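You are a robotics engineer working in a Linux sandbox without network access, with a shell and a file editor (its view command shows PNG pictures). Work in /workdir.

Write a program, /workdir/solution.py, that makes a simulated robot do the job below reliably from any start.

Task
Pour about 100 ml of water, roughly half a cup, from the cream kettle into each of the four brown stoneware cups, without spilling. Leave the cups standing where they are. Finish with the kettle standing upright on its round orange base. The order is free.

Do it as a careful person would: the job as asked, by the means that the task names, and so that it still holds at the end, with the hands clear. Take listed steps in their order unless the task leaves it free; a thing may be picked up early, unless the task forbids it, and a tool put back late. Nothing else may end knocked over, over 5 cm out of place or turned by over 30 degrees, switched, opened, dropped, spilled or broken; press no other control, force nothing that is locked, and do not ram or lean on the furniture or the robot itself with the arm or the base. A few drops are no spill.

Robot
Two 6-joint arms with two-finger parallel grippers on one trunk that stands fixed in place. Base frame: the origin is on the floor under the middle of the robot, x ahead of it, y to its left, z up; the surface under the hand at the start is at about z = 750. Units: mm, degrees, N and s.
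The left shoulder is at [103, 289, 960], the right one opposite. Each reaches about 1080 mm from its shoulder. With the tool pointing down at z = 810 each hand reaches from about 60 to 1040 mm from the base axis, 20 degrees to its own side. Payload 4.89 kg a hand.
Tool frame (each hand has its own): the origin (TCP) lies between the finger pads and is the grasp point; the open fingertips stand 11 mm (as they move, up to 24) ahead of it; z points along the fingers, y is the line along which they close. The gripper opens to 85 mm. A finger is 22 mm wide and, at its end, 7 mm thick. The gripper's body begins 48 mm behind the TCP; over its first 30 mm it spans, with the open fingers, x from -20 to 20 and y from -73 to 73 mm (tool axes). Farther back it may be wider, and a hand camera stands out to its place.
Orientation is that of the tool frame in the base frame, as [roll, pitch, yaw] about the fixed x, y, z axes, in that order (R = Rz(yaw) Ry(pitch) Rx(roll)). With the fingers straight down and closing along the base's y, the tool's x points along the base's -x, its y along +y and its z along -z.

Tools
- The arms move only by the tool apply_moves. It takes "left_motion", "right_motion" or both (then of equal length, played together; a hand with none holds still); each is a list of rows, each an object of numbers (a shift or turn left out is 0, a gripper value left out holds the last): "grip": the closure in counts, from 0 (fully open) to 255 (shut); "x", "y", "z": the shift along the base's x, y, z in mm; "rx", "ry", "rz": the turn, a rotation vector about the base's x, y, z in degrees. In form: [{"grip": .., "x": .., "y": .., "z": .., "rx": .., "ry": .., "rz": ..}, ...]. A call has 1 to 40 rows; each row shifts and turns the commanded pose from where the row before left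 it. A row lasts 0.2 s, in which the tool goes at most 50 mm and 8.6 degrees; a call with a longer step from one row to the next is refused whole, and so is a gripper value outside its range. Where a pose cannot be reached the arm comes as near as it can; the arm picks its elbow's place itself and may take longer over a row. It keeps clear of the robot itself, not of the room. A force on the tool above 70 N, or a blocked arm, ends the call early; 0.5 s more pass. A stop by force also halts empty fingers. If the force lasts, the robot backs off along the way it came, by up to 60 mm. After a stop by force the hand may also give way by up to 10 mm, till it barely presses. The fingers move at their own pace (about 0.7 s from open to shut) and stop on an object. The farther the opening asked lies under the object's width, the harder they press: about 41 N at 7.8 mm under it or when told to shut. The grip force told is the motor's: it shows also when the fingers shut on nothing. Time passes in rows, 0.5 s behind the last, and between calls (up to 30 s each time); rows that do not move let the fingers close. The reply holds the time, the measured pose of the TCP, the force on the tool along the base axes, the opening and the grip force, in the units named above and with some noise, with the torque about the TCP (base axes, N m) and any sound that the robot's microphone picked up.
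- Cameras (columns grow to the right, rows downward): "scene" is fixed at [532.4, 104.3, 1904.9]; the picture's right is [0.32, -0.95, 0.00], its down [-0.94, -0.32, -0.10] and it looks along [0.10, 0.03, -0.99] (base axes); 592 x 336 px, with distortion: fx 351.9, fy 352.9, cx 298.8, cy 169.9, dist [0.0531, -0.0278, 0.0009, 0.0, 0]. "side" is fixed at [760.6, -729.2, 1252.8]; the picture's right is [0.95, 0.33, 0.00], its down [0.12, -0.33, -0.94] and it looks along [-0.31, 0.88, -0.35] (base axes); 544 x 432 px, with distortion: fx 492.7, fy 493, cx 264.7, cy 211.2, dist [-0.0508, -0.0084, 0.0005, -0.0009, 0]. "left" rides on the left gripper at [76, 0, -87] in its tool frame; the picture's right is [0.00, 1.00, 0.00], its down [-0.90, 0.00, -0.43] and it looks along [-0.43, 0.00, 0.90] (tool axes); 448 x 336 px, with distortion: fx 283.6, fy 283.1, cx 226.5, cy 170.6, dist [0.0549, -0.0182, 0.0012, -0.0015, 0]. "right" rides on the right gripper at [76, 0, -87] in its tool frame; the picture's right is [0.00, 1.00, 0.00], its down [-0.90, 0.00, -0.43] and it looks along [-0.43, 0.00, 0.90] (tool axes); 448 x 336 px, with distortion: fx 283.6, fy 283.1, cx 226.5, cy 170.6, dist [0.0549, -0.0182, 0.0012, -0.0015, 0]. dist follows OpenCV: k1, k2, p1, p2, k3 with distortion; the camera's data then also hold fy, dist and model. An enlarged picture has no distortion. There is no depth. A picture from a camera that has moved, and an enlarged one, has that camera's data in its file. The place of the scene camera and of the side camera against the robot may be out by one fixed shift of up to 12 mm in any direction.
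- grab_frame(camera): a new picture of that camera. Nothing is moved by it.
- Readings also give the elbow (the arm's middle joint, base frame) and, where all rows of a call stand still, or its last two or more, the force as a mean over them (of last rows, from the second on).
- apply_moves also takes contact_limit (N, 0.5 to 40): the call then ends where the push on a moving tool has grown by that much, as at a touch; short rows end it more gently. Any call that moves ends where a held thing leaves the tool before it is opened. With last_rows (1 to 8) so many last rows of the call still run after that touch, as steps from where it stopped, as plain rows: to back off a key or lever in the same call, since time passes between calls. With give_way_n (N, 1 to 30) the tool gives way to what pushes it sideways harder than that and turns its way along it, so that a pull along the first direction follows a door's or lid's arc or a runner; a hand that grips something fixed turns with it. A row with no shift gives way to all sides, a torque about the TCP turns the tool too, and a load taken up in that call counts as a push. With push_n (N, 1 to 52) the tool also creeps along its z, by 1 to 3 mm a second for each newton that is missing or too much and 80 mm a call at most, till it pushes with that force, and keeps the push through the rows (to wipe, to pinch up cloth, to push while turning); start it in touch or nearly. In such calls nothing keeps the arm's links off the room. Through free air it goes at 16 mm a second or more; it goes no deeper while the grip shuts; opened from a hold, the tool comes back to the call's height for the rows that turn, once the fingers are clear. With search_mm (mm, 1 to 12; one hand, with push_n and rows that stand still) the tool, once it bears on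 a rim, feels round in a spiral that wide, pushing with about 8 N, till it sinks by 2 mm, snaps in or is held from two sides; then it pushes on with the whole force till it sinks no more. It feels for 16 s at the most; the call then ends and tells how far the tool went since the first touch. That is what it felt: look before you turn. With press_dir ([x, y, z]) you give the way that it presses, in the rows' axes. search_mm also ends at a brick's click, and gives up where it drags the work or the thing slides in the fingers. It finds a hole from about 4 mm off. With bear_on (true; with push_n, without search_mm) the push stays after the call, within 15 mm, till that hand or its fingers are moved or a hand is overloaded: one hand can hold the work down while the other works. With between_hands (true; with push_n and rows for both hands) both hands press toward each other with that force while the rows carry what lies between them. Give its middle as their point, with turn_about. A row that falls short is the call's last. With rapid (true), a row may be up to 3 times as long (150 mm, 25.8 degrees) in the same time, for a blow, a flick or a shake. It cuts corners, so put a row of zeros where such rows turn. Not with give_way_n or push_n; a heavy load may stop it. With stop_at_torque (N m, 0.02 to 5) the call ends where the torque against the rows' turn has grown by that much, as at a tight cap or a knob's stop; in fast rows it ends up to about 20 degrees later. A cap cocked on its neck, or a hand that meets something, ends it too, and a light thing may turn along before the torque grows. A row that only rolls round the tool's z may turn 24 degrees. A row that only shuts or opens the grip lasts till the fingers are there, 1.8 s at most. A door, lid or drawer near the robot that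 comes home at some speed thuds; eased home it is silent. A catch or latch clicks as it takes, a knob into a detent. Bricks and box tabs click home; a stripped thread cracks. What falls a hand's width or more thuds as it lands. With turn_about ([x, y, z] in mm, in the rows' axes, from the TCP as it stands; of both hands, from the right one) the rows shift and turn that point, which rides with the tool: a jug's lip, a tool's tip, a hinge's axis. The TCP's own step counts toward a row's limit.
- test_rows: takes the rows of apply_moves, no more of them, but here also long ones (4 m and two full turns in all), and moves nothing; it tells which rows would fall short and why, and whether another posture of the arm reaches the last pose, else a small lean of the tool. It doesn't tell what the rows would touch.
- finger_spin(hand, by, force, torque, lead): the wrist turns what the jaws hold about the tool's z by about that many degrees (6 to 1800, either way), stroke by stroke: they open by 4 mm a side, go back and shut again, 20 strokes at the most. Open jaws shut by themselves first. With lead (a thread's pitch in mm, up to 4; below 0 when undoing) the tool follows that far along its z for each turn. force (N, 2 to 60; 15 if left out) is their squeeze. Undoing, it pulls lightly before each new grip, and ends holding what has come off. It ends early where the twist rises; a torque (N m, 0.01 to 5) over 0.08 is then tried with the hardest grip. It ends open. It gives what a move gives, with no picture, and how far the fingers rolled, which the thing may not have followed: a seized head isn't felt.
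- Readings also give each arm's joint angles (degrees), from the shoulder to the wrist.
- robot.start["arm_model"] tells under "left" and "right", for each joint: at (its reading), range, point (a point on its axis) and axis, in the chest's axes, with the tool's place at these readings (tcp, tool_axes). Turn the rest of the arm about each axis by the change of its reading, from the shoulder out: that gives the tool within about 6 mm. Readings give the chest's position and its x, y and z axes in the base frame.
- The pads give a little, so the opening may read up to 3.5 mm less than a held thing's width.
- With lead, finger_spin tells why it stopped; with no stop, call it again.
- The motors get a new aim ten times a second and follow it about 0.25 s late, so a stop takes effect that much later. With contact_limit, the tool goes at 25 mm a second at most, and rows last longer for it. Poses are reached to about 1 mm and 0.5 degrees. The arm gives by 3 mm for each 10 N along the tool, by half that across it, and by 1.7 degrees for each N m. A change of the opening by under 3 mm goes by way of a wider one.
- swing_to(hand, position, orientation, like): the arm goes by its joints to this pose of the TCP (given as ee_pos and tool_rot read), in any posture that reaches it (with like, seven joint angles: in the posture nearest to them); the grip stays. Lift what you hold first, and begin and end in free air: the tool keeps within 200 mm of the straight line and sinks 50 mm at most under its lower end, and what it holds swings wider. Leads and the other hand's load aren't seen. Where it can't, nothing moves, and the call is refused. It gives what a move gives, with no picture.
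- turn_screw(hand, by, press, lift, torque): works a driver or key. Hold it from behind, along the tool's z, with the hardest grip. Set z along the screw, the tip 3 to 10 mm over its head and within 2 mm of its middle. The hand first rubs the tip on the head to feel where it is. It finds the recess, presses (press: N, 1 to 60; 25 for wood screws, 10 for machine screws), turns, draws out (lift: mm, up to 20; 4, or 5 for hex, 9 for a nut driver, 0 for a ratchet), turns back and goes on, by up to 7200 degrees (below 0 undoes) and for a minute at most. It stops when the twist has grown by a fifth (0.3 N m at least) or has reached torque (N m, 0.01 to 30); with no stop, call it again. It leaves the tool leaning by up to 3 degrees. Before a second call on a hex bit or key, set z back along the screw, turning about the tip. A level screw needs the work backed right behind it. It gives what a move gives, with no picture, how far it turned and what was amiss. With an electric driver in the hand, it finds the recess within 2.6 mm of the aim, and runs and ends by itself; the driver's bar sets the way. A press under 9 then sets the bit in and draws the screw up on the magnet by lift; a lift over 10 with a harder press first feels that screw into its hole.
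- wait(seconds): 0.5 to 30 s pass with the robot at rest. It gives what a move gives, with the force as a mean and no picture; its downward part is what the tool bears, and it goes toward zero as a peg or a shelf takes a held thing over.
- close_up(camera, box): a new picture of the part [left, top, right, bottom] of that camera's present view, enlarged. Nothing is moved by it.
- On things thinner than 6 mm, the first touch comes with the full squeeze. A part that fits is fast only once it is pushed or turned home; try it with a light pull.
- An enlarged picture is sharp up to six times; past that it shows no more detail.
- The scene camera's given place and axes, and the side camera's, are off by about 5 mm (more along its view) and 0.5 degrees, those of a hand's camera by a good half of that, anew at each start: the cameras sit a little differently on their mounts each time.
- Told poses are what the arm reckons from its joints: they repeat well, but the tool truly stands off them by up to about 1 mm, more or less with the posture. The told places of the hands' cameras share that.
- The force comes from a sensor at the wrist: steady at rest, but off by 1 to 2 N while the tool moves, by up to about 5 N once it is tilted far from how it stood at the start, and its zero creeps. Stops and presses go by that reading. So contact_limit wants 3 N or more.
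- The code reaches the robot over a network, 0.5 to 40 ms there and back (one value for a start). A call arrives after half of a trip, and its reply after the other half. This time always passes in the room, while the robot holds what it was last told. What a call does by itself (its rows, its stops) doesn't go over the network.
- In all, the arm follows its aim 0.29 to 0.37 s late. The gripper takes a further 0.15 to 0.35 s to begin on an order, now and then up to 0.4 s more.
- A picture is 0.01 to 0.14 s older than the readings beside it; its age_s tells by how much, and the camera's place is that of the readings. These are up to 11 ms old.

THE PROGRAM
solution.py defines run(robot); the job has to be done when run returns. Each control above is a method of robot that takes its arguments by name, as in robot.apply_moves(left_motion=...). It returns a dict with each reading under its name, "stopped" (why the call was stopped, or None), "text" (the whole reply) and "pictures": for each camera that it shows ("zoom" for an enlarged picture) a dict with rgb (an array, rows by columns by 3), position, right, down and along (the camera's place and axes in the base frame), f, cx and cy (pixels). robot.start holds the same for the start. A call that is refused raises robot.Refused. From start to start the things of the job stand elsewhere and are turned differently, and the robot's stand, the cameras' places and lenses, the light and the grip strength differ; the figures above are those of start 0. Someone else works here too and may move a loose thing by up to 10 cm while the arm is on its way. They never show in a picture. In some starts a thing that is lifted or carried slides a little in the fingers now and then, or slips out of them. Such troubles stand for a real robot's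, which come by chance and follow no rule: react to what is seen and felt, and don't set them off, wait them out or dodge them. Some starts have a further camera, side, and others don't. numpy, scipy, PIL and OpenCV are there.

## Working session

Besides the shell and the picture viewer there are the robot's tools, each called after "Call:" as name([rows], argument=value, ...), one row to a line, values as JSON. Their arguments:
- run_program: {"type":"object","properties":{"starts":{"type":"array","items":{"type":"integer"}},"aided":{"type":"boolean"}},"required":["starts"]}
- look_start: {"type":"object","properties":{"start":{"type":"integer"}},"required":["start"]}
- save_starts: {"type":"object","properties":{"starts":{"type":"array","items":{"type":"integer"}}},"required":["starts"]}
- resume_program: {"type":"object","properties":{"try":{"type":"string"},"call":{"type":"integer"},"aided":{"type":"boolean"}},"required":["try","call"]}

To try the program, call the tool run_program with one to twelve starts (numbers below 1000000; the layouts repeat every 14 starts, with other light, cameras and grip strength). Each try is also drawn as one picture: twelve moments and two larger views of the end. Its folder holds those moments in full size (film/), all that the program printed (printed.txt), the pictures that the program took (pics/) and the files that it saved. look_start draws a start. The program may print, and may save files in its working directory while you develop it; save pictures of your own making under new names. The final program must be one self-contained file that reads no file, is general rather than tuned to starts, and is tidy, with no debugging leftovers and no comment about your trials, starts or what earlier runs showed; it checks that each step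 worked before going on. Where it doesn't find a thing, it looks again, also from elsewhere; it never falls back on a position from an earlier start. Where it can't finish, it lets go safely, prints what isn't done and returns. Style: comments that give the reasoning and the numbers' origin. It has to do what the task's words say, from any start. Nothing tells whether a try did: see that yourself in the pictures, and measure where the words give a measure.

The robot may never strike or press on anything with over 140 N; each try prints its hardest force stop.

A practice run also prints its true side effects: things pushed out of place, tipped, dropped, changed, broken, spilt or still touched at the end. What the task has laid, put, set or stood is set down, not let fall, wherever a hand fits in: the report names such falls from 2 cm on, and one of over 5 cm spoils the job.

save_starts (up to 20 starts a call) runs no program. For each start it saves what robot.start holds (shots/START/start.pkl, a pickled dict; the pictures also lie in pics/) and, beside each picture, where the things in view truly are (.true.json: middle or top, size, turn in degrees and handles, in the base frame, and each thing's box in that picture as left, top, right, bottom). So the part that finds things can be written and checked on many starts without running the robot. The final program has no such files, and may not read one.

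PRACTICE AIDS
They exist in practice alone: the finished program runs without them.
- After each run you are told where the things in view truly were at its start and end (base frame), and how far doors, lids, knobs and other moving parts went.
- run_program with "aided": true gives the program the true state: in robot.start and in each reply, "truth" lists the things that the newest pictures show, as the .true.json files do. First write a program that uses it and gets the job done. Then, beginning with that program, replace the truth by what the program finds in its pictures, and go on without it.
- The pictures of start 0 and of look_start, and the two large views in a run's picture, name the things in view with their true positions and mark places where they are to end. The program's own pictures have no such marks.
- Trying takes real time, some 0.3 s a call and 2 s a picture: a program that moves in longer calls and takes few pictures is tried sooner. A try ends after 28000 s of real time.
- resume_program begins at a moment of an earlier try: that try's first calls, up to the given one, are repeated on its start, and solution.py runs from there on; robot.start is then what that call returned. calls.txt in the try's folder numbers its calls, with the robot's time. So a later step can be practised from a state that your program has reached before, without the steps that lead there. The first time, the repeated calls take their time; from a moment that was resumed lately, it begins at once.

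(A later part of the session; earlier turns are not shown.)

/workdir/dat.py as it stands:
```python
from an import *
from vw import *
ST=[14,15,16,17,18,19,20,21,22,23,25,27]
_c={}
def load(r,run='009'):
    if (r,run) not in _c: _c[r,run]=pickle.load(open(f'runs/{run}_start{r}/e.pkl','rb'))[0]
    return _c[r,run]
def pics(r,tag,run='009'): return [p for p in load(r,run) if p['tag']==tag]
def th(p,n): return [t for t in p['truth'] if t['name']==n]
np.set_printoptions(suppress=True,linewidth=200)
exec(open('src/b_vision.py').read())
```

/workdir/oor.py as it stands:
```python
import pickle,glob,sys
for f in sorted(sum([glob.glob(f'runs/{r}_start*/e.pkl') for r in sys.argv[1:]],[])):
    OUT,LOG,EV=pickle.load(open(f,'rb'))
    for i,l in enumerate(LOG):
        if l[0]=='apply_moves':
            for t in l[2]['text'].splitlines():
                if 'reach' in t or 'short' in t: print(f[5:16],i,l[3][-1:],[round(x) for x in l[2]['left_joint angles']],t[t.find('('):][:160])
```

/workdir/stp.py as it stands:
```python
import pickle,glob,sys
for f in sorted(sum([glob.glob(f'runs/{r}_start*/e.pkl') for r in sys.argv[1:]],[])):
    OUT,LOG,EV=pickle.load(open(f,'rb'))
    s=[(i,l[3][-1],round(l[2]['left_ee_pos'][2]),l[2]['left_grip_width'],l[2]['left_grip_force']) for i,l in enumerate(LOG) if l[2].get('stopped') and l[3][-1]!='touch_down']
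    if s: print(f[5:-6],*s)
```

Call:
run_program(starts=[64,65,66,67,68,69,70,71,72,73,74,75])

```text
start 64: the program ran to its end; ended at 286 s after 138 calls; force stops 0; side effects: none; picture: runs/025_start64/film.png
truly, at the start (base frame, mm): electric kettle middle [679.0, -87.0, 824.0], turned 147.0 degrees; stoneware cup middle [691.0, 125.0, 785.0], turned 34.0 degrees; stoneware cup middle [935.0, 50.0, 785.0], turned -141.0 degrees; stoneware cup middle [544.0, 271.0, 785.0], turned -40.0 degrees; stoneware cup middle [497.0, -25.0, 785.0], turned -146.0 degrees; kettle base top [812.0, 505.0, 766.0], turned -90.0 degrees; kettle lid button middle [632.0, -57.0, 898.0], slid to -0.0 (shut 0.0, open 3.0); kettle lid middle [693.0, -96.0, 896.0], turned to 0.0 degrees (shut 0.0, open 80.0); mobile phone middle [563.0, 429.0, 755.0], turned -84.0 degrees; earbud case lid middle [682.0, 496.0, 770.0], turned to -0.0 degrees (shut 0.0, open 100.0); earbud case middle [682.0, 496.0, 757.0], turned -66.0 degrees; kettle switch middle [627.0, -53.0, 765.0], turned to -0.0 degrees (shut 0.0, open 14.0); lipstick middle [725.0, 503.0, 755.0], turned -74.0 degrees
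truly, at the end (base frame, mm): electric kettle middle [796.0, 509.0, 840.0], turned 159.0 degrees; stoneware cup middle [691.0, 125.0, 785.0], turned 34.0 degrees; stoneware cup middle [935.0, 50.0, 785.0], turned -141.0 degrees; stoneware cup middle [544.0, 271.0, 785.0], turned -40.0 degrees; stoneware cup middle [497.0, -25.0, 785.0], turned -146.0 degrees; kettle base top [812.0, 505.0, 766.0], turned -90.0 degrees; mobile phone middle [563.0, 429.0, 755.0], turned -84.0 degrees; tea bag middle [497.0, -660.0, 760.0]; teaspoon middle [532.0, -578.0, 757.0], turned -2.0 degrees; tea bag middle [560.0, -658.0, 760.0]; bamboo dish middle [560.0, -658.0, 757.0], turned -89.0 degrees
truly, parts that move: kettle lid button slides from 0 (shut) to 3 (open) mm: -0 at the start, -0 to -0 on the way, -0 at the end; kettle lid turns from 0 (shut) to 80 (open) degrees: 0 at the start, 0 to 0 on the way, 0 at the end; earbud case lid turns from 0 (shut) to 100 (open) degrees: -0 at the start, -0 to -0 on the way, -0 at the end; kettle switch turns from 0 (shut) to 14 (open) degrees: -0 at the start, -0 to -0 on the way, 0 at the end
Done: cup 1 holds about 95 ml.
Done: cup 2 holds about 95 ml.
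Done: cup 3 holds about 97 ml.
Done: cup 4 holds about 96 ml.
Done: the kettle is on its base.

start 65: the program ran to its end; ended at 282 s after 134 calls; force stops 0; side effects: none; picture: runs/025_start65/film.png
truly, at the start (base frame, mm): electric kettle middle [723.0, -133.0, 824.0], turned 156.0 degrees; stoneware cup middle [749.0, 146.0, 785.0], turned -74.0 degrees; stoneware cup middle [702.0, 25.0, 785.0], turned 117.0 degrees; stoneware cup middle [550.0, 274.0, 785.0], turned 138.0 degrees; stoneware cup middle [560.0, 158.0, 785.0], turned -93.0 degrees; kettle base top [812.0, 505.0, 766.0], turned -90.0 degrees; kettle lid button middle [672.0, -111.0, 898.0], slid to -0.0 (shut 0.0, open 3.0); kettle lid middle [738.0, -140.0, 896.0], turned to 0.0 degrees (shut 0.0, open 80.0); kettle switch middle [666.0, -108.0, 765.0], turned to -0.0 degrees (shut 0.0, open 14.0); mobile phone middle [563.0, 429.0, 755.0], turned -84.0 degrees; earbud case lid middle [682.0, 496.0, 770.0], turned to -0.0 degrees (shut 0.0, open 100.0); earbud case middle [682.0, 496.0, 757.0], turned -66.0 degrees; cleaning cloth middle [645.0, -411.0, 755.0], its own corners [[497.0, -362.0, 751.0], [633.0, -545.0, 751.0], [775.0, -464.0, 775.0], [644.0, -292.0, 773.0]], 66% lying open
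truly, at the end (base frame, mm): electric kettle middle [826.0, 498.0, 840.0], turned -33.0 degrees; stoneware cup middle [749.0, 146.0, 785.0], turned -74.0 degrees; stoneware cup middle [702.0, 25.0, 785.0], turned 117.0 degrees; stoneware cup middle [550.0, 274.0, 785.0], turned 138.0 degrees; stoneware cup middle [560.0, 158.0, 785.0], turned -93.0 degrees; kettle base top [812.0, 505.0, 766.0], turned -90.0 degrees; mobile phone middle [563.0, 429.0, 755.0], turned -84.0 degrees; tea bag middle [497.0, -660.0, 760.0]; teaspoon middle [532.0, -578.0, 757.0], turned -2.0 degrees; tea bag middle [560.0, -658.0, 760.0]; bamboo dish middle [560.0, -658.0, 757.0], turned -89.0 degrees
truly, parts that move: kettle lid button slides from 0 (shut) to 3 (open) mm: -0 at the start, -0 to -0 on the way, -0 at the end; kettle lid turns from 0 (shut) to 80 (open) degrees: 0 at the start, 0 to 0 on the way, 0 at the end; kettle switch turns from 0 (shut) to 14 (open) degrees: -0 at the start, -0 to -0 on the way, 0 at the end; earbud case lid turns from 0 (shut) to 100 (open) degrees: -0 at the start, -0 to -0 on the way, -0 at the end; top desk drawer slides from 0 (shut) to 360 (open) mm: 0 at the start, 0 to 0 on the way, 0 at the end
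Done: cup 1 holds about 101 ml.
Done: cup 2 holds about 102 ml.
Done: cup 3 holds about 98 ml.
Done: cup 4 holds about 101 ml.
Done: the kettle is on its base.

start 66: the program ran to its end; ended at 234 s after 109 calls; force stops 0; side effects: none; picture: runs/025_start66/film.png
truly, at the start (base frame, mm): electric kettle middle [889.0, -161.0, 824.0], turned 32.0 degrees; stoneware cup middle [825.0, 197.0, 785.0], turned 93.0 degrees; stoneware cup middle [724.0, 334.0, 785.0], turned -8.0 degrees; stoneware cup middle [584.0, 92.0, 785.0], turned -120.0 degrees; stoneware cup middle [467.0, 260.0, 785.0], turned -127.0 degrees; kettle base top [812.0, 505.0, 766.0], turned -90.0 degrees; mobile phone middle [563.0, 429.0, 755.0], turned -84.0 degrees; kettle lid middle [875.0, -169.0, 896.0], turned to 0.0 degrees (shut 0.0, open 80.0); kettle lid button middle [937.0, -131.0, 898.0], slid to -0.0 (shut 0.0, open 3.0); earbud case lid middle [682.0, 496.0, 770.0], turned to -0.0 degrees (shut 0.0, open 100.0); earbud case middle [682.0, 496.0, 757.0], turned -66.0 degrees
truly, at the end (base frame, mm): electric kettle middle [796.0, 507.0, 840.0], turned 168.0 degrees; stoneware cup middle [825.0, 197.0, 785.0], turned 93.0 degrees; stoneware cup middle [724.0, 334.0, 785.0], turned -8.0 degrees; stoneware cup middle [584.0, 92.0, 785.0], turned -120.0 degrees; stoneware cup middle [467.0, 260.0, 785.0], turned -127.0 degrees; kettle base top [812.0, 505.0, 766.0], turned -90.0 degrees; mobile phone middle [563.0, 429.0, 755.0], turned -84.0 degrees; tea bag middle [497.0, -660.0, 760.0]; teaspoon middle [532.0, -578.0, 757.0], turned -2.0 degrees; tea bag middle [560.0, -658.0, 760.0]; bamboo dish middle [560.0, -658.0, 757.0], turned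 -89.0 degrees
truly, parts that move: kettle lid turns from 0 (shut) to 80 (open) degrees: 0 at the start, 0 to 0 on the way, 0 at the end; kettle lid button slides from 0 (shut) to 3 (open) mm: -0 at the start, -0 to -0 on the way, -0 at the end; earbud case lid turns from 0 (shut) to 100 (open) degrees: -0 at the start, -0 to -0 on the way, -0 at the end; kettle switch turns from 0 (shut) to 14 (open) degrees: -0 at the start, -0 to -0 on the way, 0 at the end
Done: cup 1 holds about 98 ml.
Done: cup 2 holds about 101 ml.
Done: cup 3 holds about 95 ml.
Done: cup 4 holds about 99 ml.
Done: the kettle is on its base.

start 67: the program ran to its end; ended at 233 s after 114 calls; force stops 0; side effects: none; picture: runs/025_start67/film.png
truly, at the start (base frame, mm): electric kettle middle [549.0, -219.0, 824.0], turned -2.0 degrees; stoneware cup middle [753.0, 251.0, 785.0], turned 58.0 degrees; stoneware cup middle [801.0, -84.0, 785.0], turned -179.0 degrees; stoneware cup middle [459.0, 257.0, 785.0], turned -69.0 degrees; stoneware cup middle [581.0, 109.0, 785.0], turned 128.0 degrees; kettle base top [812.0, 505.0, 766.0], turned -90.0 degrees; kettle lid button middle [605.0, -221.0, 898.0], slid to -0.0 (shut 0.0, open 3.0); kettle lid middle [533.0, -218.0, 896.0], turned to 0.0 degrees (shut 0.0, open 80.0); kettle switch middle [611.0, -221.0, 765.0], turned to -0.0 degrees (shut 0.0, open 14.0); mobile phone middle [563.0, 429.0, 755.0], turned -84.0 degrees; earbud case lid middle [682.0, 496.0, 770.0], turned to -0.0 degrees (shut 0.0, open 100.0); cleaning cloth middle [645.0, -411.0, 755.0], its own corners [[497.0, -362.0, 751.0], [633.0, -545.0, 751.0], [775.0, -464.0, 775.0], [644.0, -292.0, 773.0]], 66% lying open; earbud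 case middle [682.0, 496.0, 757.0], turned -66.0 degrees
truly, at the end (base frame, mm): electric kettle middle [798.0, 510.0, 840.0], turned 164.0 degrees; stoneware cup middle [753.0, 251.0, 785.0], turned 58.0 degrees; stoneware cup middle [801.0, -84.0, 785.0], turned -179.0 degrees; stoneware cup middle [459.0, 257.0, 785.0], turned -69.0 degrees; stoneware cup middle [581.0, 109.0, 785.0], turned 128.0 degrees; kettle base top [812.0, 505.0, 766.0], turned -90.0 degrees; mobile phone middle [563.0, 429.0, 755.0], turned -84.0 degrees; tea bag middle [497.0, -660.0, 760.0]; teaspoon middle [532.0, -578.0, 757.0], turned -2.0 degrees; tea bag middle [560.0, -658.0, 760.0]; bamboo dish middle [560.0, -658.0, 757.0], turned -89.0 degrees
truly, parts that move: kettle lid button slides from 0 (shut) to 3 (open) mm: -0 at the start, -0 to -0 on the way, -0 at the end; kettle lid turns from 0 (shut) to 80 (open) degrees: 0 at the start, 0 to 0 on the way, 0 at the end; kettle switch turns from 0 (shut) to 14 (open) degrees: -0 at the start, -0 to -0 on the way, 0 at the end; earbud case lid turns from 0 (shut) to 100 (open) degrees: -0 at the start, -0 to -0 on the way, -0 at the end
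Done: cup 1 holds about 92 ml.
Done: cup 2 holds about 101 ml.
Done: cup 3 holds about 104 ml.
Done: cup 4 holds about 95 ml.
Done: the kettle is on its base.

start 68: the program ran to its end; ended at 288 s after 129 calls; force stops 0; side effects: none; picture: runs/025_start68/film.png
truly, at the start (base frame, mm): electric kettle middle [864.0, -108.0, 824.0], turned 146.0 degrees; stoneware cup middle [977.0, 143.0, 785.0], turned 179.0 degrees; stoneware cup middle [832.0, 132.0, 785.0], turned 77.0 degrees; stoneware cup middle [727.0, 211.0, 785.0], turned 104.0 degrees; stoneware cup middle [499.0, 88.0, 785.0], turned -67.0 degrees; kettle base top [862.0, 555.0, 766.0], turned -90.0 degrees; mobile phone middle [613.0, 479.0, 755.0], turned -84.0 degrees; kettle lid button middle [818.0, -76.0, 898.0], slid to -0.0 (shut 0.0, open 3.0); kettle lid middle [878.0, -117.0, 896.0], turned to 0.0 degrees (shut 0.0, open 80.0); earbud case lid middle [732.0, 546.0, 770.0], turned to -0.0 degrees (shut 0.0, open 100.0); earbud case middle [732.0, 546.0, 757.0], turned -66.0 degrees; lipstick middle [774.0, 553.0, 755.0], turned -74.0 degrees
truly, at the end (base frame, mm): electric kettle middle [847.0, 558.0, 840.0], turned 166.0 degrees; stoneware cup middle [977.0, 143.0, 785.0], turned 179.0 degrees; stoneware cup middle [832.0, 132.0, 785.0], turned 77.0 degrees; stoneware cup middle [727.0, 211.0, 785.0], turned 104.0 degrees; stoneware cup middle [499.0, 88.0, 785.0], turned -67.0 degrees; kettle base top [862.0, 555.0, 766.0], turned -90.0 degrees; tea bag middle [547.0, -610.0, 760.0]; teaspoon middle [582.0, -528.0, 757.0], turned -2.0 degrees; mobile phone middle [613.0, 479.0, 755.0], turned -84.0 degrees
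truly, parts that move: kettle lid button slides from 0 (shut) to 3 (open) mm: -0 at the start, -0 to -0 on the way, -0 at the end; kettle lid turns from 0 (shut) to 80 (open) degrees: 0 at the start, 0 to 0 on the way, 0 at the end; earbud case lid turns from 0 (shut) to 100 (open) degrees: -0 at the start, -0 to -0 on the way, -0 at the end; kettle switch turns from 0 (shut) to 14 (open) degrees: -0 at the start, -0 to -0 on the way, 0 at the end
Done: cup 1 holds about 96 ml.
Done: cup 2 holds about 102 ml.
Done: cup 3 holds about 101 ml.
Done: cup 4 holds about 98 ml.
Done: the kettle is on its base.

start 69: the program ran to its end; ended at 231 s after 112 calls; force stops 0; side effects: none; picture: runs/025_start69/film.png
truly, at the start (base frame, mm): electric kettle middle [755.0, -17.0, 824.0], turned -177.0 degrees; stoneware cup middle [939.0, 123.0, 785.0], turned -49.0 degrees; stoneware cup middle [794.0, 158.0, 785.0], turned -124.0 degrees; stoneware cup middle [469.0, 148.0, 785.0], turned -90.0 degrees; stoneware cup middle [524.0, -88.0, 785.0], turned -131.0 degrees; kettle base top [812.0, 505.0, 766.0], turned -90.0 degrees; kettle lid button middle [699.0, -20.0, 898.0], slid to -0.0 (shut 0.0, open 3.0); mobile phone middle [563.0, 429.0, 755.0], turned -84.0 degrees; earbud case lid middle [682.0, 496.0, 770.0], turned to -0.0 degrees (shut 0.0, open 100.0); kettle lid middle [771.0, -16.0, 896.0], turned to 0.0 degrees (shut 0.0, open 80.0); earbud case middle [682.0, 496.0, 757.0], turned -66.0 degrees; lipstick middle [724.0, 503.0, 755.0], turned -74.0 degrees; kettle cord middle [744.0, 565.0, 753.0]; kettle base middle [812.0, 505.0, 764.0], turned -90.0 degrees; kettle switch middle [693.0, -20.0, 765.0], turned to -0.0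 degrees (shut 0.0, open 14.0); bottle cap middle [950.0, 523.0, 924.0], turned -52.0 degrees
truly, at the end (base frame, mm): electric kettle middle [825.0, 496.0, 840.0], turned -32.0 degrees; stoneware cup middle [939.0, 123.0, 785.0], turned -49.0 degrees; stoneware cup middle [794.0, 158.0, 785.0], turned -124.0 degrees; stoneware cup middle [469.0, 148.0, 785.0], turned -90.0 degrees; stoneware cup middle [524.0, -88.0, 785.0], turned -131.0 degrees; kettle base top [812.0, 505.0, 766.0], turned -90.0 degrees; desk light switch rocker middle [80.0, 585.0, 1143.0], turned to 7.0 degrees (shut -7.0, open 7.0); mobile phone middle [563.0, 429.0, 755.0], turned -84.0 degrees; tea bag middle [497.0, -660.0, 760.0]; teaspoon middle [532.0, -578.0, 757.0], turned -2.0 degrees; tea bag middle [560.0, -658.0, 760.0]; bamboo dish middle [560.0, -658.0, 757.0], turned -89.0 degrees
truly, parts that move: kettle lid button slides from 0 (shut) to 3 (open) mm: -0 at the start, -0 to -0 on the way, -0 at the end; earbud case lid turns from 0 (shut) to 100 (open) degrees: -0 at the start, -0 to -0 on the way, -0 at the end; kettle lid turns from 0 (shut) to 80 (open) degrees: 0 at the start, 0 to 0 on the way, 0 at the end; kettle switch turns from 0 (shut) to 14 (open) degrees: -0 at the start, -0 to -0 on the way, 0 at the end; desk light switch rocker turns from -7 (shut) to 7 (open) degrees: 7 at the start, 7 to 7 on the way, 7 at the end
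Done: cup 1 holds about 95 ml.
Done: cup 2 holds about 100 ml.
Done: cup 3 holds about 92 ml.
Done: cup 4 holds about 100 ml.
Done: the kettle is on its base.

start 70: the program ran to its end; ended at 225 s after 110 calls; force stops 0; side effects: none; picture: runs/025_start70/film.png
truly, at the start (base frame, mm): electric kettle middle [566.0, -188.0, 824.0], turned 11.0 degrees; stoneware cup middle [715.0, 204.0, 785.0], turned -91.0 degrees; stoneware cup middle [816.0, 315.0, 785.0], turned -66.0 degrees; stoneware cup middle [590.0, 323.0, 785.0], turned -14.0 degrees; stoneware cup middle [601.0, 118.0, 785.0], turned 138.0 degrees; kettle base top [812.0, 505.0, 766.0], turned -90.0 degrees; kettle lid middle [550.0, -191.0, 896.0], turned to 0.0 degrees (shut 0.0, open 80.0); kettle lid button middle [621.0, -178.0, 898.0], slid to -0.0 (shut 0.0, open 3.0); mobile phone middle [563.0, 429.0, 755.0], turned -84.0 degrees; earbud case lid middle [682.0, 496.0, 770.0], turned to -0.0 degrees (shut 0.0, open 100.0); earbud case middle [682.0, 496.0, 757.0], turned -66.0 degrees; kettle switch middle [627.0, -177.0, 765.0], turned to -0.0 degrees (shut 0.0, open 14.0); lipstick middle [724.0, 503.0, 755.0], turned -74.0 degrees
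truly, at the end (base frame, mm): electric kettle middle [798.0, 509.0, 840.0], turned 169.0 degrees; stoneware cup middle [715.0, 204.0, 785.0], turned -91.0 degrees; stoneware cup middle [816.0, 315.0, 785.0], turned -66.0 degrees; stoneware cup middle [590.0, 323.0, 785.0], turned -14.0 degrees; stoneware cup middle [601.0, 118.0, 785.0], turned 138.0 degrees; kettle base top [812.0, 505.0, 766.0], turned -90.0 degrees; desk light switch rocker middle [80.0, 585.0, 1143.0], turned to 7.0 degrees (shut -7.0, open 7.0); mobile phone middle [563.0, 429.0, 755.0], turned -84.0 degrees; tea bag middle [497.0, -660.0, 760.0]; teaspoon middle [532.0, -578.0, 757.0], turned -2.0 degrees; tea bag middle [560.0, -658.0, 760.0]; bamboo dish middle [560.0, -658.0, 757.0], turned -89.0 degrees
truly, parts that move: kettle lid turns from 0 (shut) to 80 (open) degrees: 0 at the start, 0 to 0 on the way, 0 at the end; kettle lid button slides from 0 (shut) to 3 (open) mm: -0 at the start, -0 to -0 on the way, -0 at the end; earbud case lid turns from 0 (shut) to 100 (open) degrees: -0 at the start, -0 to -0 on the way, -0 at the end; kettle switch turns from 0 (shut) to 14 (open) degrees: -0 at the start, -0 to -0 on the way, 0 at the end; desk light switch rocker turns from -7 (shut) to 7 (open) degrees: 7 at the start, 7 to 7 on the way, 7 at the end
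Done: cup 1 holds about 98 ml.
Done: cup 2 holds about 101 ml.
Done: cup 3 holds about 96 ml.
Done: cup 4 holds about 99 ml.
Done: the kettle is on its base.

start 71: the program ran to its end; ended at 227 s after 109 calls; force stops 0; side effects: none; picture: runs/025_start71/film.png
truly, at the start (base frame, mm): electric kettle middle [520.0, -122.0, 824.0], turned -77.0 degrees; stoneware cup middle [717.0, 133.0, 785.0], turned -149.0 degrees; stoneware cup middle [892.0, 122.0, 785.0], turned -138.0 degrees; stoneware cup middle [811.0, 355.0, 785.0], turned 163.0 degrees; stoneware cup middle [525.0, 175.0, 785.0], turned -61.0 degrees; kettle base top [947.0, 296.0, 766.0], turned -89.0 degrees; kettle lid middle [516.0, -106.0, 896.0], turned to 0.0 degrees (shut 0.0, open 80.0); kettle lid button middle [532.0, -177.0, 898.0], slid to -0.0 (shut 0.0, open 3.0); kettle switch middle [533.0, -183.0, 765.0], turned to -0.0 degrees (shut 0.0, open 14.0); mobile phone middle [613.0, 429.0, 755.0], turned -84.0 degrees; desk light switch rocker middle [130.0, 584.0, 1143.0], turned to 7.0 degrees (shut -7.0, open 7.0)
truly, at the end (base frame, mm): electric kettle middle [950.0, 282.0, 840.0], turned -72.0 degrees; stoneware cup middle [717.0, 133.0, 785.0], turned -149.0 degrees; stoneware cup middle [892.0, 122.0, 785.0], turned -138.0 degrees; stoneware cup middle [811.0, 355.0, 785.0], turned 163.0 degrees; stoneware cup middle [525.0, 175.0, 785.0], turned -61.0 degrees; kettle base top [947.0, 296.0, 766.0], turned -89.0 degrees; desk light switch rocker middle [130.0, 584.0, 1143.0], turned to 7.0 degrees (shut -7.0, open 7.0); mobile phone middle [613.0, 429.0, 755.0], turned -84.0 degrees; tea bag middle [547.0, -660.0, 760.0]; teaspoon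 middle [582.0, -578.0, 757.0], turned -2.0 degrees
truly, parts that move: kettle lid turns from 0 (shut) to 80 (open) degrees: 0 at the start, 0 to 0 on the way, 0 at the end; kettle lid button slides from 0 (shut) to 3 (open) mm: -0 at the start, -0 to -0 on the way, -0 at the end; kettle switch turns from 0 (shut) to 14 (open) degrees: -0 at the start, -0 to -0 on the way, 0 at the end; desk light switch rocker turns from -7 (shut) to 7 (open) degrees: 7 at the start, 7 to 7 on the way, 7 at the end; earbud case lid turns from 0 (shut) to 100 (open) degrees: -0 at the start, -0 to -0 on the way, -0 at the end
Done: cup 1 holds about 99 ml.
Done: cup 2 holds about 93 ml.
Done: cup 3 holds about 99 ml.
Done: cup 4 holds about 99 ml.
Done: the kettle is on its base.

start 72: the program ran to its end; ended at 289 s after 140 calls; force stops 0; side effects: none; picture: runs/025_start72/film.png
truly, at the start (base frame, mm): electric kettle middle [659.0, -113.0, 824.0], turned 1.0 degrees; stoneware cup middle [959.0, 114.0, 785.0], turned 172.0 degrees; stoneware cup middle [793.0, 15.0, 785.0], turned -92.0 degrees; stoneware cup middle [700.0, 192.0, 785.0], turned -8.0 degrees; stoneware cup middle [625.0, 78.0, 785.0], turned -134.0 degrees; kettle base top [812.0, 505.0, 766.0], turned -90.0 degrees; kettle lid middle [643.0, -113.0, 896.0], turned to 0.0 degrees (shut 0.0, open 80.0); kettle lid button middle [715.0, -112.0, 898.0], slid to -0.0 (shut 0.0, open 3.0); kettle switch middle [721.0, -112.0, 765.0], turned to -0.0 degrees (shut 0.0, open 14.0); mobile phone middle [563.0, 429.0, 755.0], turned -84.0 degrees; earbud case lid middle [682.0, 496.0, 770.0], turned to -0.0 degrees (shut 0.0, open 100.0); earbud case middle [682.0, 496.0,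 757.0], turned -66.0 degrees; lipstick middle [725.0, 503.0, 755.0], turned -74.0 degrees
truly, at the end (base frame, mm): electric kettle middle [794.0, 506.0, 840.0], turned 168.0 degrees; stoneware cup middle [959.0, 114.0, 785.0], turned 172.0 degrees; stoneware cup middle [793.0, 15.0, 785.0], turned -92.0 degrees; stoneware cup middle [700.0, 192.0, 785.0], turned -8.0 degrees; stoneware cup middle [625.0, 78.0, 785.0], turned -134.0 degrees; kettle base top [812.0, 504.0, 766.0], turned -90.0 degrees; desk light switch rocker middle [80.0, 584.0, 1143.0], turned to 7.0 degrees (shut -7.0, open 7.0); mobile phone middle [563.0, 429.0, 755.0], turned -84.0 degrees; tea bag middle [497.0, -660.0, 760.0]; teaspoon middle [532.0, -578.0, 757.0], turned -2.0 degrees; tea bag middle [560.0, -658.0, 760.0]; bamboo dish middle [560.0, -658.0, 757.0], turned -89.0 degrees
truly, parts that move: kettle lid turns from 0 (shut) to 80 (open) degrees: 0 at the start, 0 to 0 on the way, 0 at the end; kettle lid button slides from 0 (shut) to 3 (open) mm: -0 at the start, -0 to -0 on the way, -0 at the end; kettle switch turns from 0 (shut) to 14 (open) degrees: -0 at the start, -0 to -0 on the way, 0 at the end; earbud case lid turns from 0 (shut) to 100 (open) degrees: -0 at the start, -0 to -0 on the way, -0 at the end; desk light switch rocker turns from -7 (shut) to 7 (open) degrees: 7 at the start, 7 to 7 on the way, 7 at the end
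Done: cup 1 holds about 92 ml.
Done: cup 2 holds about 96 ml.
Done: cup 3 holds about 98 ml.
Done: cup 4 holds about 92 ml.
Done: the kettle is on its base.

start 73: the program ran to its end; ended at 349 s after 157 calls; force stops 0; side effects: none; picture: runs/025_start73/film.png
truly, at the start (base frame, mm): electric kettle middle [589.0, 11.0, 824.0], turned -23.0 degrees; stoneware cup middle [884.0, 352.0, 785.0], turned -14.0 degrees; stoneware cup middle [911.0, -11.0, 785.0], turned 96.0 degrees; stoneware cup middle [652.0, 258.0, 785.0], turned -129.0 degrees; stoneware cup middle [478.0, 262.0, 785.0], turned 145.0 degrees; kettle base top [812.0, 555.0, 766.0], turned -90.0 degrees; kettle lid middle [574.0, 17.0, 896.0], turned to 0.0 degrees (shut 0.0, open 80.0); kettle lid button middle [641.0, -11.0, 898.0], slid to -0.0 (shut 0.0, open 3.0); desk light switch rocker middle [80.0, 635.0, 1143.0], turned to 7.0 degrees (shut -7.0, open 7.0); mobile phone middle [563.0, 479.0, 755.0], turned -84.0 degrees; kettle switch middle [646.0, -14.0, 765.0], turned to -0.0 degrees (shut 0.0, open 14.0)
truly, at the end (base frame, mm): electric kettle middle [796.0, 557.0, 840.0], turned 164.0 degrees; stoneware cup middle [884.0, 352.0, 785.0], turned -14.0 degrees; stoneware cup middle [911.0, -11.0, 785.0], turned 96.0 degrees; stoneware cup middle [652.0, 258.0, 785.0], turned -129.0 degrees; stoneware cup middle [478.0, 262.0, 785.0], turned 145.0 degrees; kettle base top [812.0, 555.0, 766.0], turned -90.0 degrees; tea bag middle [497.0, -610.0, 760.0]; teaspoon middle [532.0, -528.0, 757.0], turned -2.0 degrees; desk light switch rocker middle [80.0, 635.0, 1143.0], turned to 7.0 degrees (shut -7.0, open 7.0); mobile phone middle [563.0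, 479.0, 755.0], turned -84.0 degrees; tea bag middle [560.0, -608.0, 760.0]; bamboo dish middle [560.0, -608.0, 757.0], turned -89.0 degrees
truly, parts that move: kettle lid turns from 0 (shut) to 80 (open) degrees: 0 at the start, 0 to 0 on the way, 0 at the end; kettle lid button slides from 0 (shut) to 3 (open) mm: -0 at the start, -0 to -0 on the way, -0 at the end; desk light switch rocker turns from -7 (shut) to 7 (open) degrees: 7 at the start, 7 to 7 on the way, 7 at the end; kettle switch turns from 0 (shut) to 14 (open) degrees: -0 at the start, -0 to -0 on the way, 0 at the end; earbud case lid turns from 0 (shut) to 100 (open) degrees: -0 at the start, -0 to -0 on the way, -0 at the end
Done: cup 1 holds about 97 ml.
Done: cup 2 holds about 99 ml.
Done: cup 3 holds about 99 ml.
Done: cup 4 holds about 102 ml.
Done: the kettle is on its base.

start 74: the program ran to its end; ended at 364 s after 160 calls; force stops 0; side effects: none; picture: runs/025_start74/film.png
truly, at the start (base frame, mm): electric kettle middle [501.0, -35.0, 824.0], turned 33.0 degrees; stoneware cup middle [784.0, 222.0, 785.0], turned 120.0 degrees; stoneware cup middle [943.0, 257.0, 785.0], turned 42.0 degrees; stoneware cup middle [502.0, 263.0, 785.0], turned -4.0 degrees; stoneware cup middle [610.0, 222.0, 785.0], turned -121.0 degrees; kettle base top [812.0, 505.0, 766.0], turned -90.0 degrees; kettle lid middle [487.0, -44.0, 896.0], turned to 0.0 degrees (shut 0.0, open 80.0); kettle lid button middle [548.0, -4.0, 898.0], slid to -0.0 (shut 0.0, open 3.0); mobile phone middle [563.0, 429.0, 755.0], turned -84.0 degrees; desk light switch rocker middle [80.0, 584.0, 1143.0], turned to 7.0 degrees (shut -7.0, open 7.0); kettle switch middle [553.0,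 -1.0, 765.0], turned to -0.0 degrees (shut 0.0, open 14.0); earbud case lid middle [682.0, 496.0, 770.0], turned to -0.0 degrees (shut 0.0, open 100.0); earbud case middle [682.0, 496.0, 757.0], turned -66.0 degrees; lipstick middle [725.0, 503.0, 755.0], turned -74.0 degrees
truly, at the end (base frame, mm): electric kettle middle [796.0, 510.0, 840.0], turned 169.0 degrees; stoneware cup middle [784.0, 222.0, 785.0], turned 120.0 degrees; stoneware cup middle [943.0, 257.0, 785.0], turned 42.0 degrees; stoneware cup middle [502.0, 263.0, 785.0], turned -4.0 degrees; stoneware cup middle [610.0, 222.0, 785.0], turned -121.0 degrees; kettle base top [812.0, 505.0, 766.0], turned -90.0 degrees; desk light switch rocker middle [80.0, 584.0, 1143.0], turned to 7.0 degrees (shut -7.0, open 7.0); mobile phone middle [563.0, 429.0, 755.0], turned -84.0 degrees; tea bag middle [497.0, -660.0, 760.0]; teaspoon middle [532.0, -578.0, 757.0], turned -2.0 degrees; tea bag middle [560.0, -658.0, 760.0]; bamboo dish middle [560.0, -658.0, 757.0], turned -89.0 degrees
truly, parts that move: kettle lid turns from 0 (shut) to 80 (open) degrees: 0 at the start, 0 to 0 on the way, 0 at the end; kettle lid button slides from 0 (shut) to 3 (open) mm: -0 at the start, -0 to -0 on the way, -0 at the end; desk light switch rocker turns from -7 (shut) to 7 (open) degrees: 7 at the start, 7 to 7 on the way, 7 at the end; kettle switch turns from 0 (shut) to 14 (open) degrees: -0 at the start, -0 to -0 on the way, 0 at the end; earbud case lid turns from 0 (shut) to 100 (open) degrees: -0 at the start, -0 to -0 on the way, -0 at the end
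Done: cup 1 holds about 99 ml.
Done: cup 2 holds about 98 ml.
Done: cup 3 holds about 99 ml.
Done: cup 4 holds about 92 ml.
Done: the kettle is on its base.

start 75: the program ran to its end; ended at 227 s after 110 calls; force stops 0; side effects: none; picture: runs/025_start75/film.png
truly, at the start (base frame, mm): electric kettle middle [731.0, -87.0, 824.0], turned 44.0 degrees; stoneware cup middle [791.0, 155.0, 785.0], turned 127.0 degrees; stoneware cup middle [966.0, 98.0, 785.0], turned -177.0 degrees; stoneware cup middle [527.0, 110.0, 785.0], turned -14.0 degrees; stoneware cup middle [671.0, 84.0, 785.0], turned -111.0 degrees; kettle base top [834.0, 367.0, 766.0], turned -173.0 degrees; kettle lid middle [719.0, -98.0, 896.0], turned to 0.0 degrees (shut 0.0, open 80.0); mobile phone middle [613.0, 429.0, 755.0], turned -84.0 degrees; earbud case lid middle [732.0, 496.0, 770.0], turned to -0.0 degrees (shut 0.0, open 100.0); earbud case middle [732.0, 496.0, 757.0], turned -66.0 degrees; lipstick middle [774.0, 503.0, 755.0], turned -74.0 degrees; kettle lid button middle [772.0, -48.0, 898.0], slid to -0.0 (shut 0.0, open 3.0); kettle base middle [834.0, 367.0, 764.0], turned -173.0 degrees; kettle cord middle [839.0, 523.0, 761.0]; bottle cap middle [1000.0, 523.0, 924.0], turned -52.0 degrees; water bottle middle [1000.0, 523.0, 839.0], turned -52.0 degrees
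truly, at the end (base frame, mm): electric kettle middle [827.0, 381.0, 840.0], turned 121.0 degrees; stoneware cup middle [791.0, 155.0, 785.0], turned 127.0 degrees; stoneware cup middle [966.0, 98.0, 785.0], turned -177.0 degrees; stoneware cup middle [527.0, 110.0, 785.0], turned -14.0 degrees; stoneware cup middle [671.0, 84.0, 785.0], turned -111.0 degrees; kettle base top [834.0, 367.0, 766.0], turned -173.0 degrees; desk light switch rocker middle [130.0, 585.0, 1143.0], turned to 7.0 degrees (shut -7.0, open 7.0); mobile phone middle [613.0, 429.0, 755.0], turned -84.0 degrees; tea bag middle [547.0, -660.0, 760.0]; teaspoon middle [582.0, -578.0, 757.0], turned -2.0 degrees
truly, parts that move: kettle lid turns from 0 (shut) to 80 (open) degrees: 0 at the start, 0 to 0 on the way, 0 at the end; earbud case lid turns from 0 (shut) to 100 (open) degrees: -0 at the start, -0 to -0 on the way, -0 at the end; kettle lid button slides from 0 (shut) to 3 (open) mm: -0 at the start, -0 to -0 on the way, -0 at the end; desk light switch rocker turns from -7 (shut) to 7 (open) degrees: 7 at the start, 7 to 7 on the way, 7 at the end; kettle switch turns from 0 (shut) to 14 (open) degrees: -0 at the start, -0 to -0 on the way, 0 at the end; top desk drawer slides from 0 (shut) to 360 (open) mm: 0 at the start, 0 to 0 on the way, 0 at the end
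Done: cup 1 holds about 100 ml.
Done: cup 2 holds about 101 ml.
Done: cup 3 holds about 97 ml.
Done: cup 4 holds about 102 ml.
Done: the kettle is on its base.
```

View /workdir/runs/025_start73/film.png

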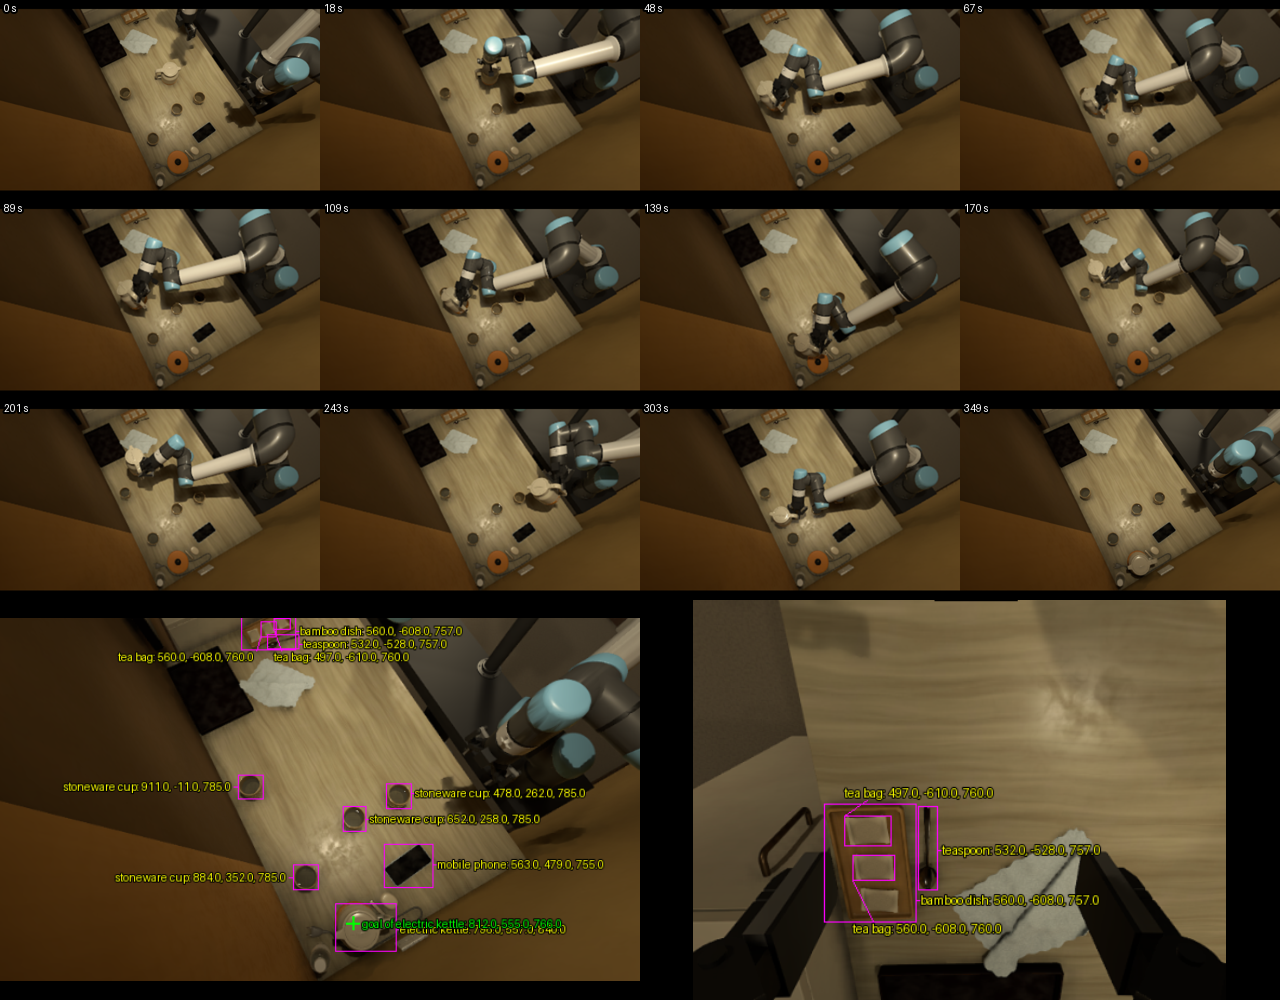

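```bash
cd /workdir; python st.py 025 | cut -c1-200; python pe.py 025; python stp.py 025 | cut -c1-200 | head -40; python oor.py 025 | head
```

```text
025_start64 t 286 | 68 95 | 95 | 90 97 | 96  touch B-7 B2  max slide/lean [12.   11.    6.77]
025_start65 t 282 | 75 101 | 102 | 98 | | 101  touch 1 B1  max slide/lean [8.  8.  2.7]
025_start66 t 234 | 78 98 | 101 | 95 | 99  touch B-1  max slide/lean [0.   7.25 7.71]
025_start67 t 233 | 85 92 | 101 | 104 | 95  touch B8 B-2  max slide/lean [4.25 6.   8.54]
025_start68 t 288 | 70 96 | 102 | 101 | 98  touch 2 B5  max slide/lean [ 6.   10.25  1.76]
025_start69 t 230 | 67 95 | 100 | 92 | 100  touch B-0  max slide/lean [2.5  9.   6.96]
025_start70 t 225 | 67 98 | 101 | 96 | 99  touch B0  max slide/lean [0.25 2.   1.7 ]
025_start71 t 227 | 67 99 | 93 | 99 | 99  touch B1  max slide/lean [1.75 2.   1.7 ]
025_start72 t 289 | 84 92 | 96 | 98 | 92  touch 1 B6 B7 B9 B1  max slide/lean [13.   13.5   2.64]
025_start73 t 349 | | 77 78 97 | 99 | 99 | 102  touch 3 -0 B-1  max slide/lean [ 8.75 12.75  5.94]
025_start74 t 364 | | 71 72 99 | 98 | 99 | 92  touch 1 7 3 B1  max slide/lean [10.   12.25  2.45]
025_start75 t 227 | 73 100 | 101 | 97 | 102  touch B4  max slide/lean [2.75 8.25 1.95]
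('wall_score', 'look_at_desk', True) 24 [(0.95, '69', 6), (0.95, '73', 6), (0.95, '74', 5), (0.96, '69', 6)]
('base_score', 'look_at_desk', True) 12 [(0.92, '71', 6), (0.92, '73', 6), (0.93, '69', 6), (0.93, '75', 7)]
('lid_score', 'look_at_desk', True) 12 [(0.8, '69', 6), (0.84, '70', 7), (0.85, '73', 6), (0.86, '64', 6)]
('heading_score', 'look_at_desk', True) 12 [(0.85, '73', 6), (0.86, '67', 7), (0.87, '69', 6), (0.88, '70', 7)]
('cup_score', 'look_at_desk', True) 48 [(0.65, '74', 5), (0.67, '65', 7), (0.67, '74', 5), (0.68, '69', 6)]
('fingers_score', 'calibrate', False) 24 [(0.66, '71', 7), (0.67, '68', 9), (0.68, '68', 8), (0.68, '70', 8)]
('lid_score', 'look_down_on_kettle', False) 44 [(0.54, '73', 54), (0.63, '72', 28), (0.63, '72', 50), (0.64, '66', 41)]
('heading_score', 'look_down_on_kettle', False) 32 [(0.27, '74', 41), (0.4, '72', 10), (0.44, '73', 31), (0.53, '68', 13)]
('handle_score', 'take', False) 20 [(0.69, '67', 11), (0.7, '70', 11), (0.7, '73', 32), (0.7, '74', 42)]
('handle_score', 'look_at_load', False) 220 [(0.66, '70', 16), (0.67, '66', 10), (0.7, '64', 12), (0.7, '67', 43)]
('rim_score', 'look_past_kettle', False) 114 [(0.86, '69', 39), (0.88, '64', 36), (0.88, '69', 33), (0.88, '69', 35)]
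('water', 'look_past_kettle', False) [(0.18, '67', 23), (0.2, '75', 35), (0.23, '72', 33)] [(0.79, '69', 17), (0.81, '68', 20), (0.82, '74', 17), (0.85, '71', 16)]
('cup_score', 'pour', True) 61 [(0.33, '73', 13), (0.41, '74', 18), (0.42, '65', 36), (0.42, '73', 19)]
('base_score', 'look_past_kettle', False) 12 [(0.73, '67', 41), (0.75, '75', 41), (0.78, '64', 48), (0.78, '65', 47)]
025_start64 23N R 46.0 w14.8 -1(-1) | 47.9 w14.8 -2(-3) | 54.2 w14.3 -2(-6) | 60.2 w14.3 -3(-9) | 60.6 w14.3 +0(-8) | 67.6 w14.3 +1(-6)
025_start65 42N R 46.5 w14.8 -2(-2) | 48.0 w14.8 +2(+0) | 54.4 w14.8 +3(+4) | 60.8 w14.4 +0(+3) | R 68.2 w14.8 +0(+4)
025_start66 22N R 46.5 w14.8 +1(+1) | 47.8 w14.8 -1(+0) | 54.2 w14.8 +3(+3) | 60.4 w14.3 +0(+2) | 67.7 w14.3 +0(+2)
025_start67 25N R 46.5 w14.8 +8(+8) | 47.1 w14.8 -2(+5) | 53.7 w14.8 +0(+5) | 60.3 w14.4 +1(+7) | 67.4 w14.8 -1(+5)
025_start68 43N R 46.3 w14.5 -3(-3) | 48.1 w14.5 -1(-5) | 54.4 w14.5 +4(+0) | 60.9 w14.5 +0(+0) | 67.8 w14.5 +4(+4)
025_start69 27N R 46.0 w15.0 -2(-2) | 47.7 w15.0 +2(+0) | 54.3 w15.0 -2(-1) | 60.4 w14.3 -1(-3) | 67.7 w14.3 +1(-2)
025_start70 38N R 46.2 w14.8 -6(-6) | 48.1 w14.8 +2(-3) | 54.4 w14.8 +4(+0) | 60.7 w14.8 -1(-1) | 68.0 w14.8 +0(+0)
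025_start71 42N R 46.4 w14.8 -7(-7) | 48.4 w14.8 +1(-6) | 54.5 w14.8 -1(-7) | 60.8 w14.8 +1(-6) | 68.1 w14.8 +1(-5)
025_start72 40N R 46.4 w14.9 +8(+8) | 47.4 w14.9 -7(+0) | R 53.7 w14.4 +0(+0) | 59.9 w14.9 +2(+2) | 66.8 w14.4 -3(-1)
025_start73 26N R 46.6 w14.8 -1(-1) | 47.7 w14.8 +1(+0) | R 54.3 w14.8 -2(-2) | 60.6 w14.4 +0(-2) | R 68.1 w14.4 +1(+0)
025_start74 36N R 46.3 w14.8 -2(-2) | R 48.1 w14.8 +0(-2) | 54.4 w14.8 +0(-1) | R 60.5 w14.3 +4(+2) | 67.6 w14.8 -3(-1)
025_start75 43N R 46.6 w14.8 -5(-5) | 48.3 w14.8 +1(-4) | 54.6 w14.8 +3(+0) | 60.8 w14.8 +0(+0) | 68.0 w14.8 +5(+5)
025_start64 (22, 'lift', 883, 23.5, 0.1)
025_start69 (22, 'lift', 878, 17.3, 26.8)
```

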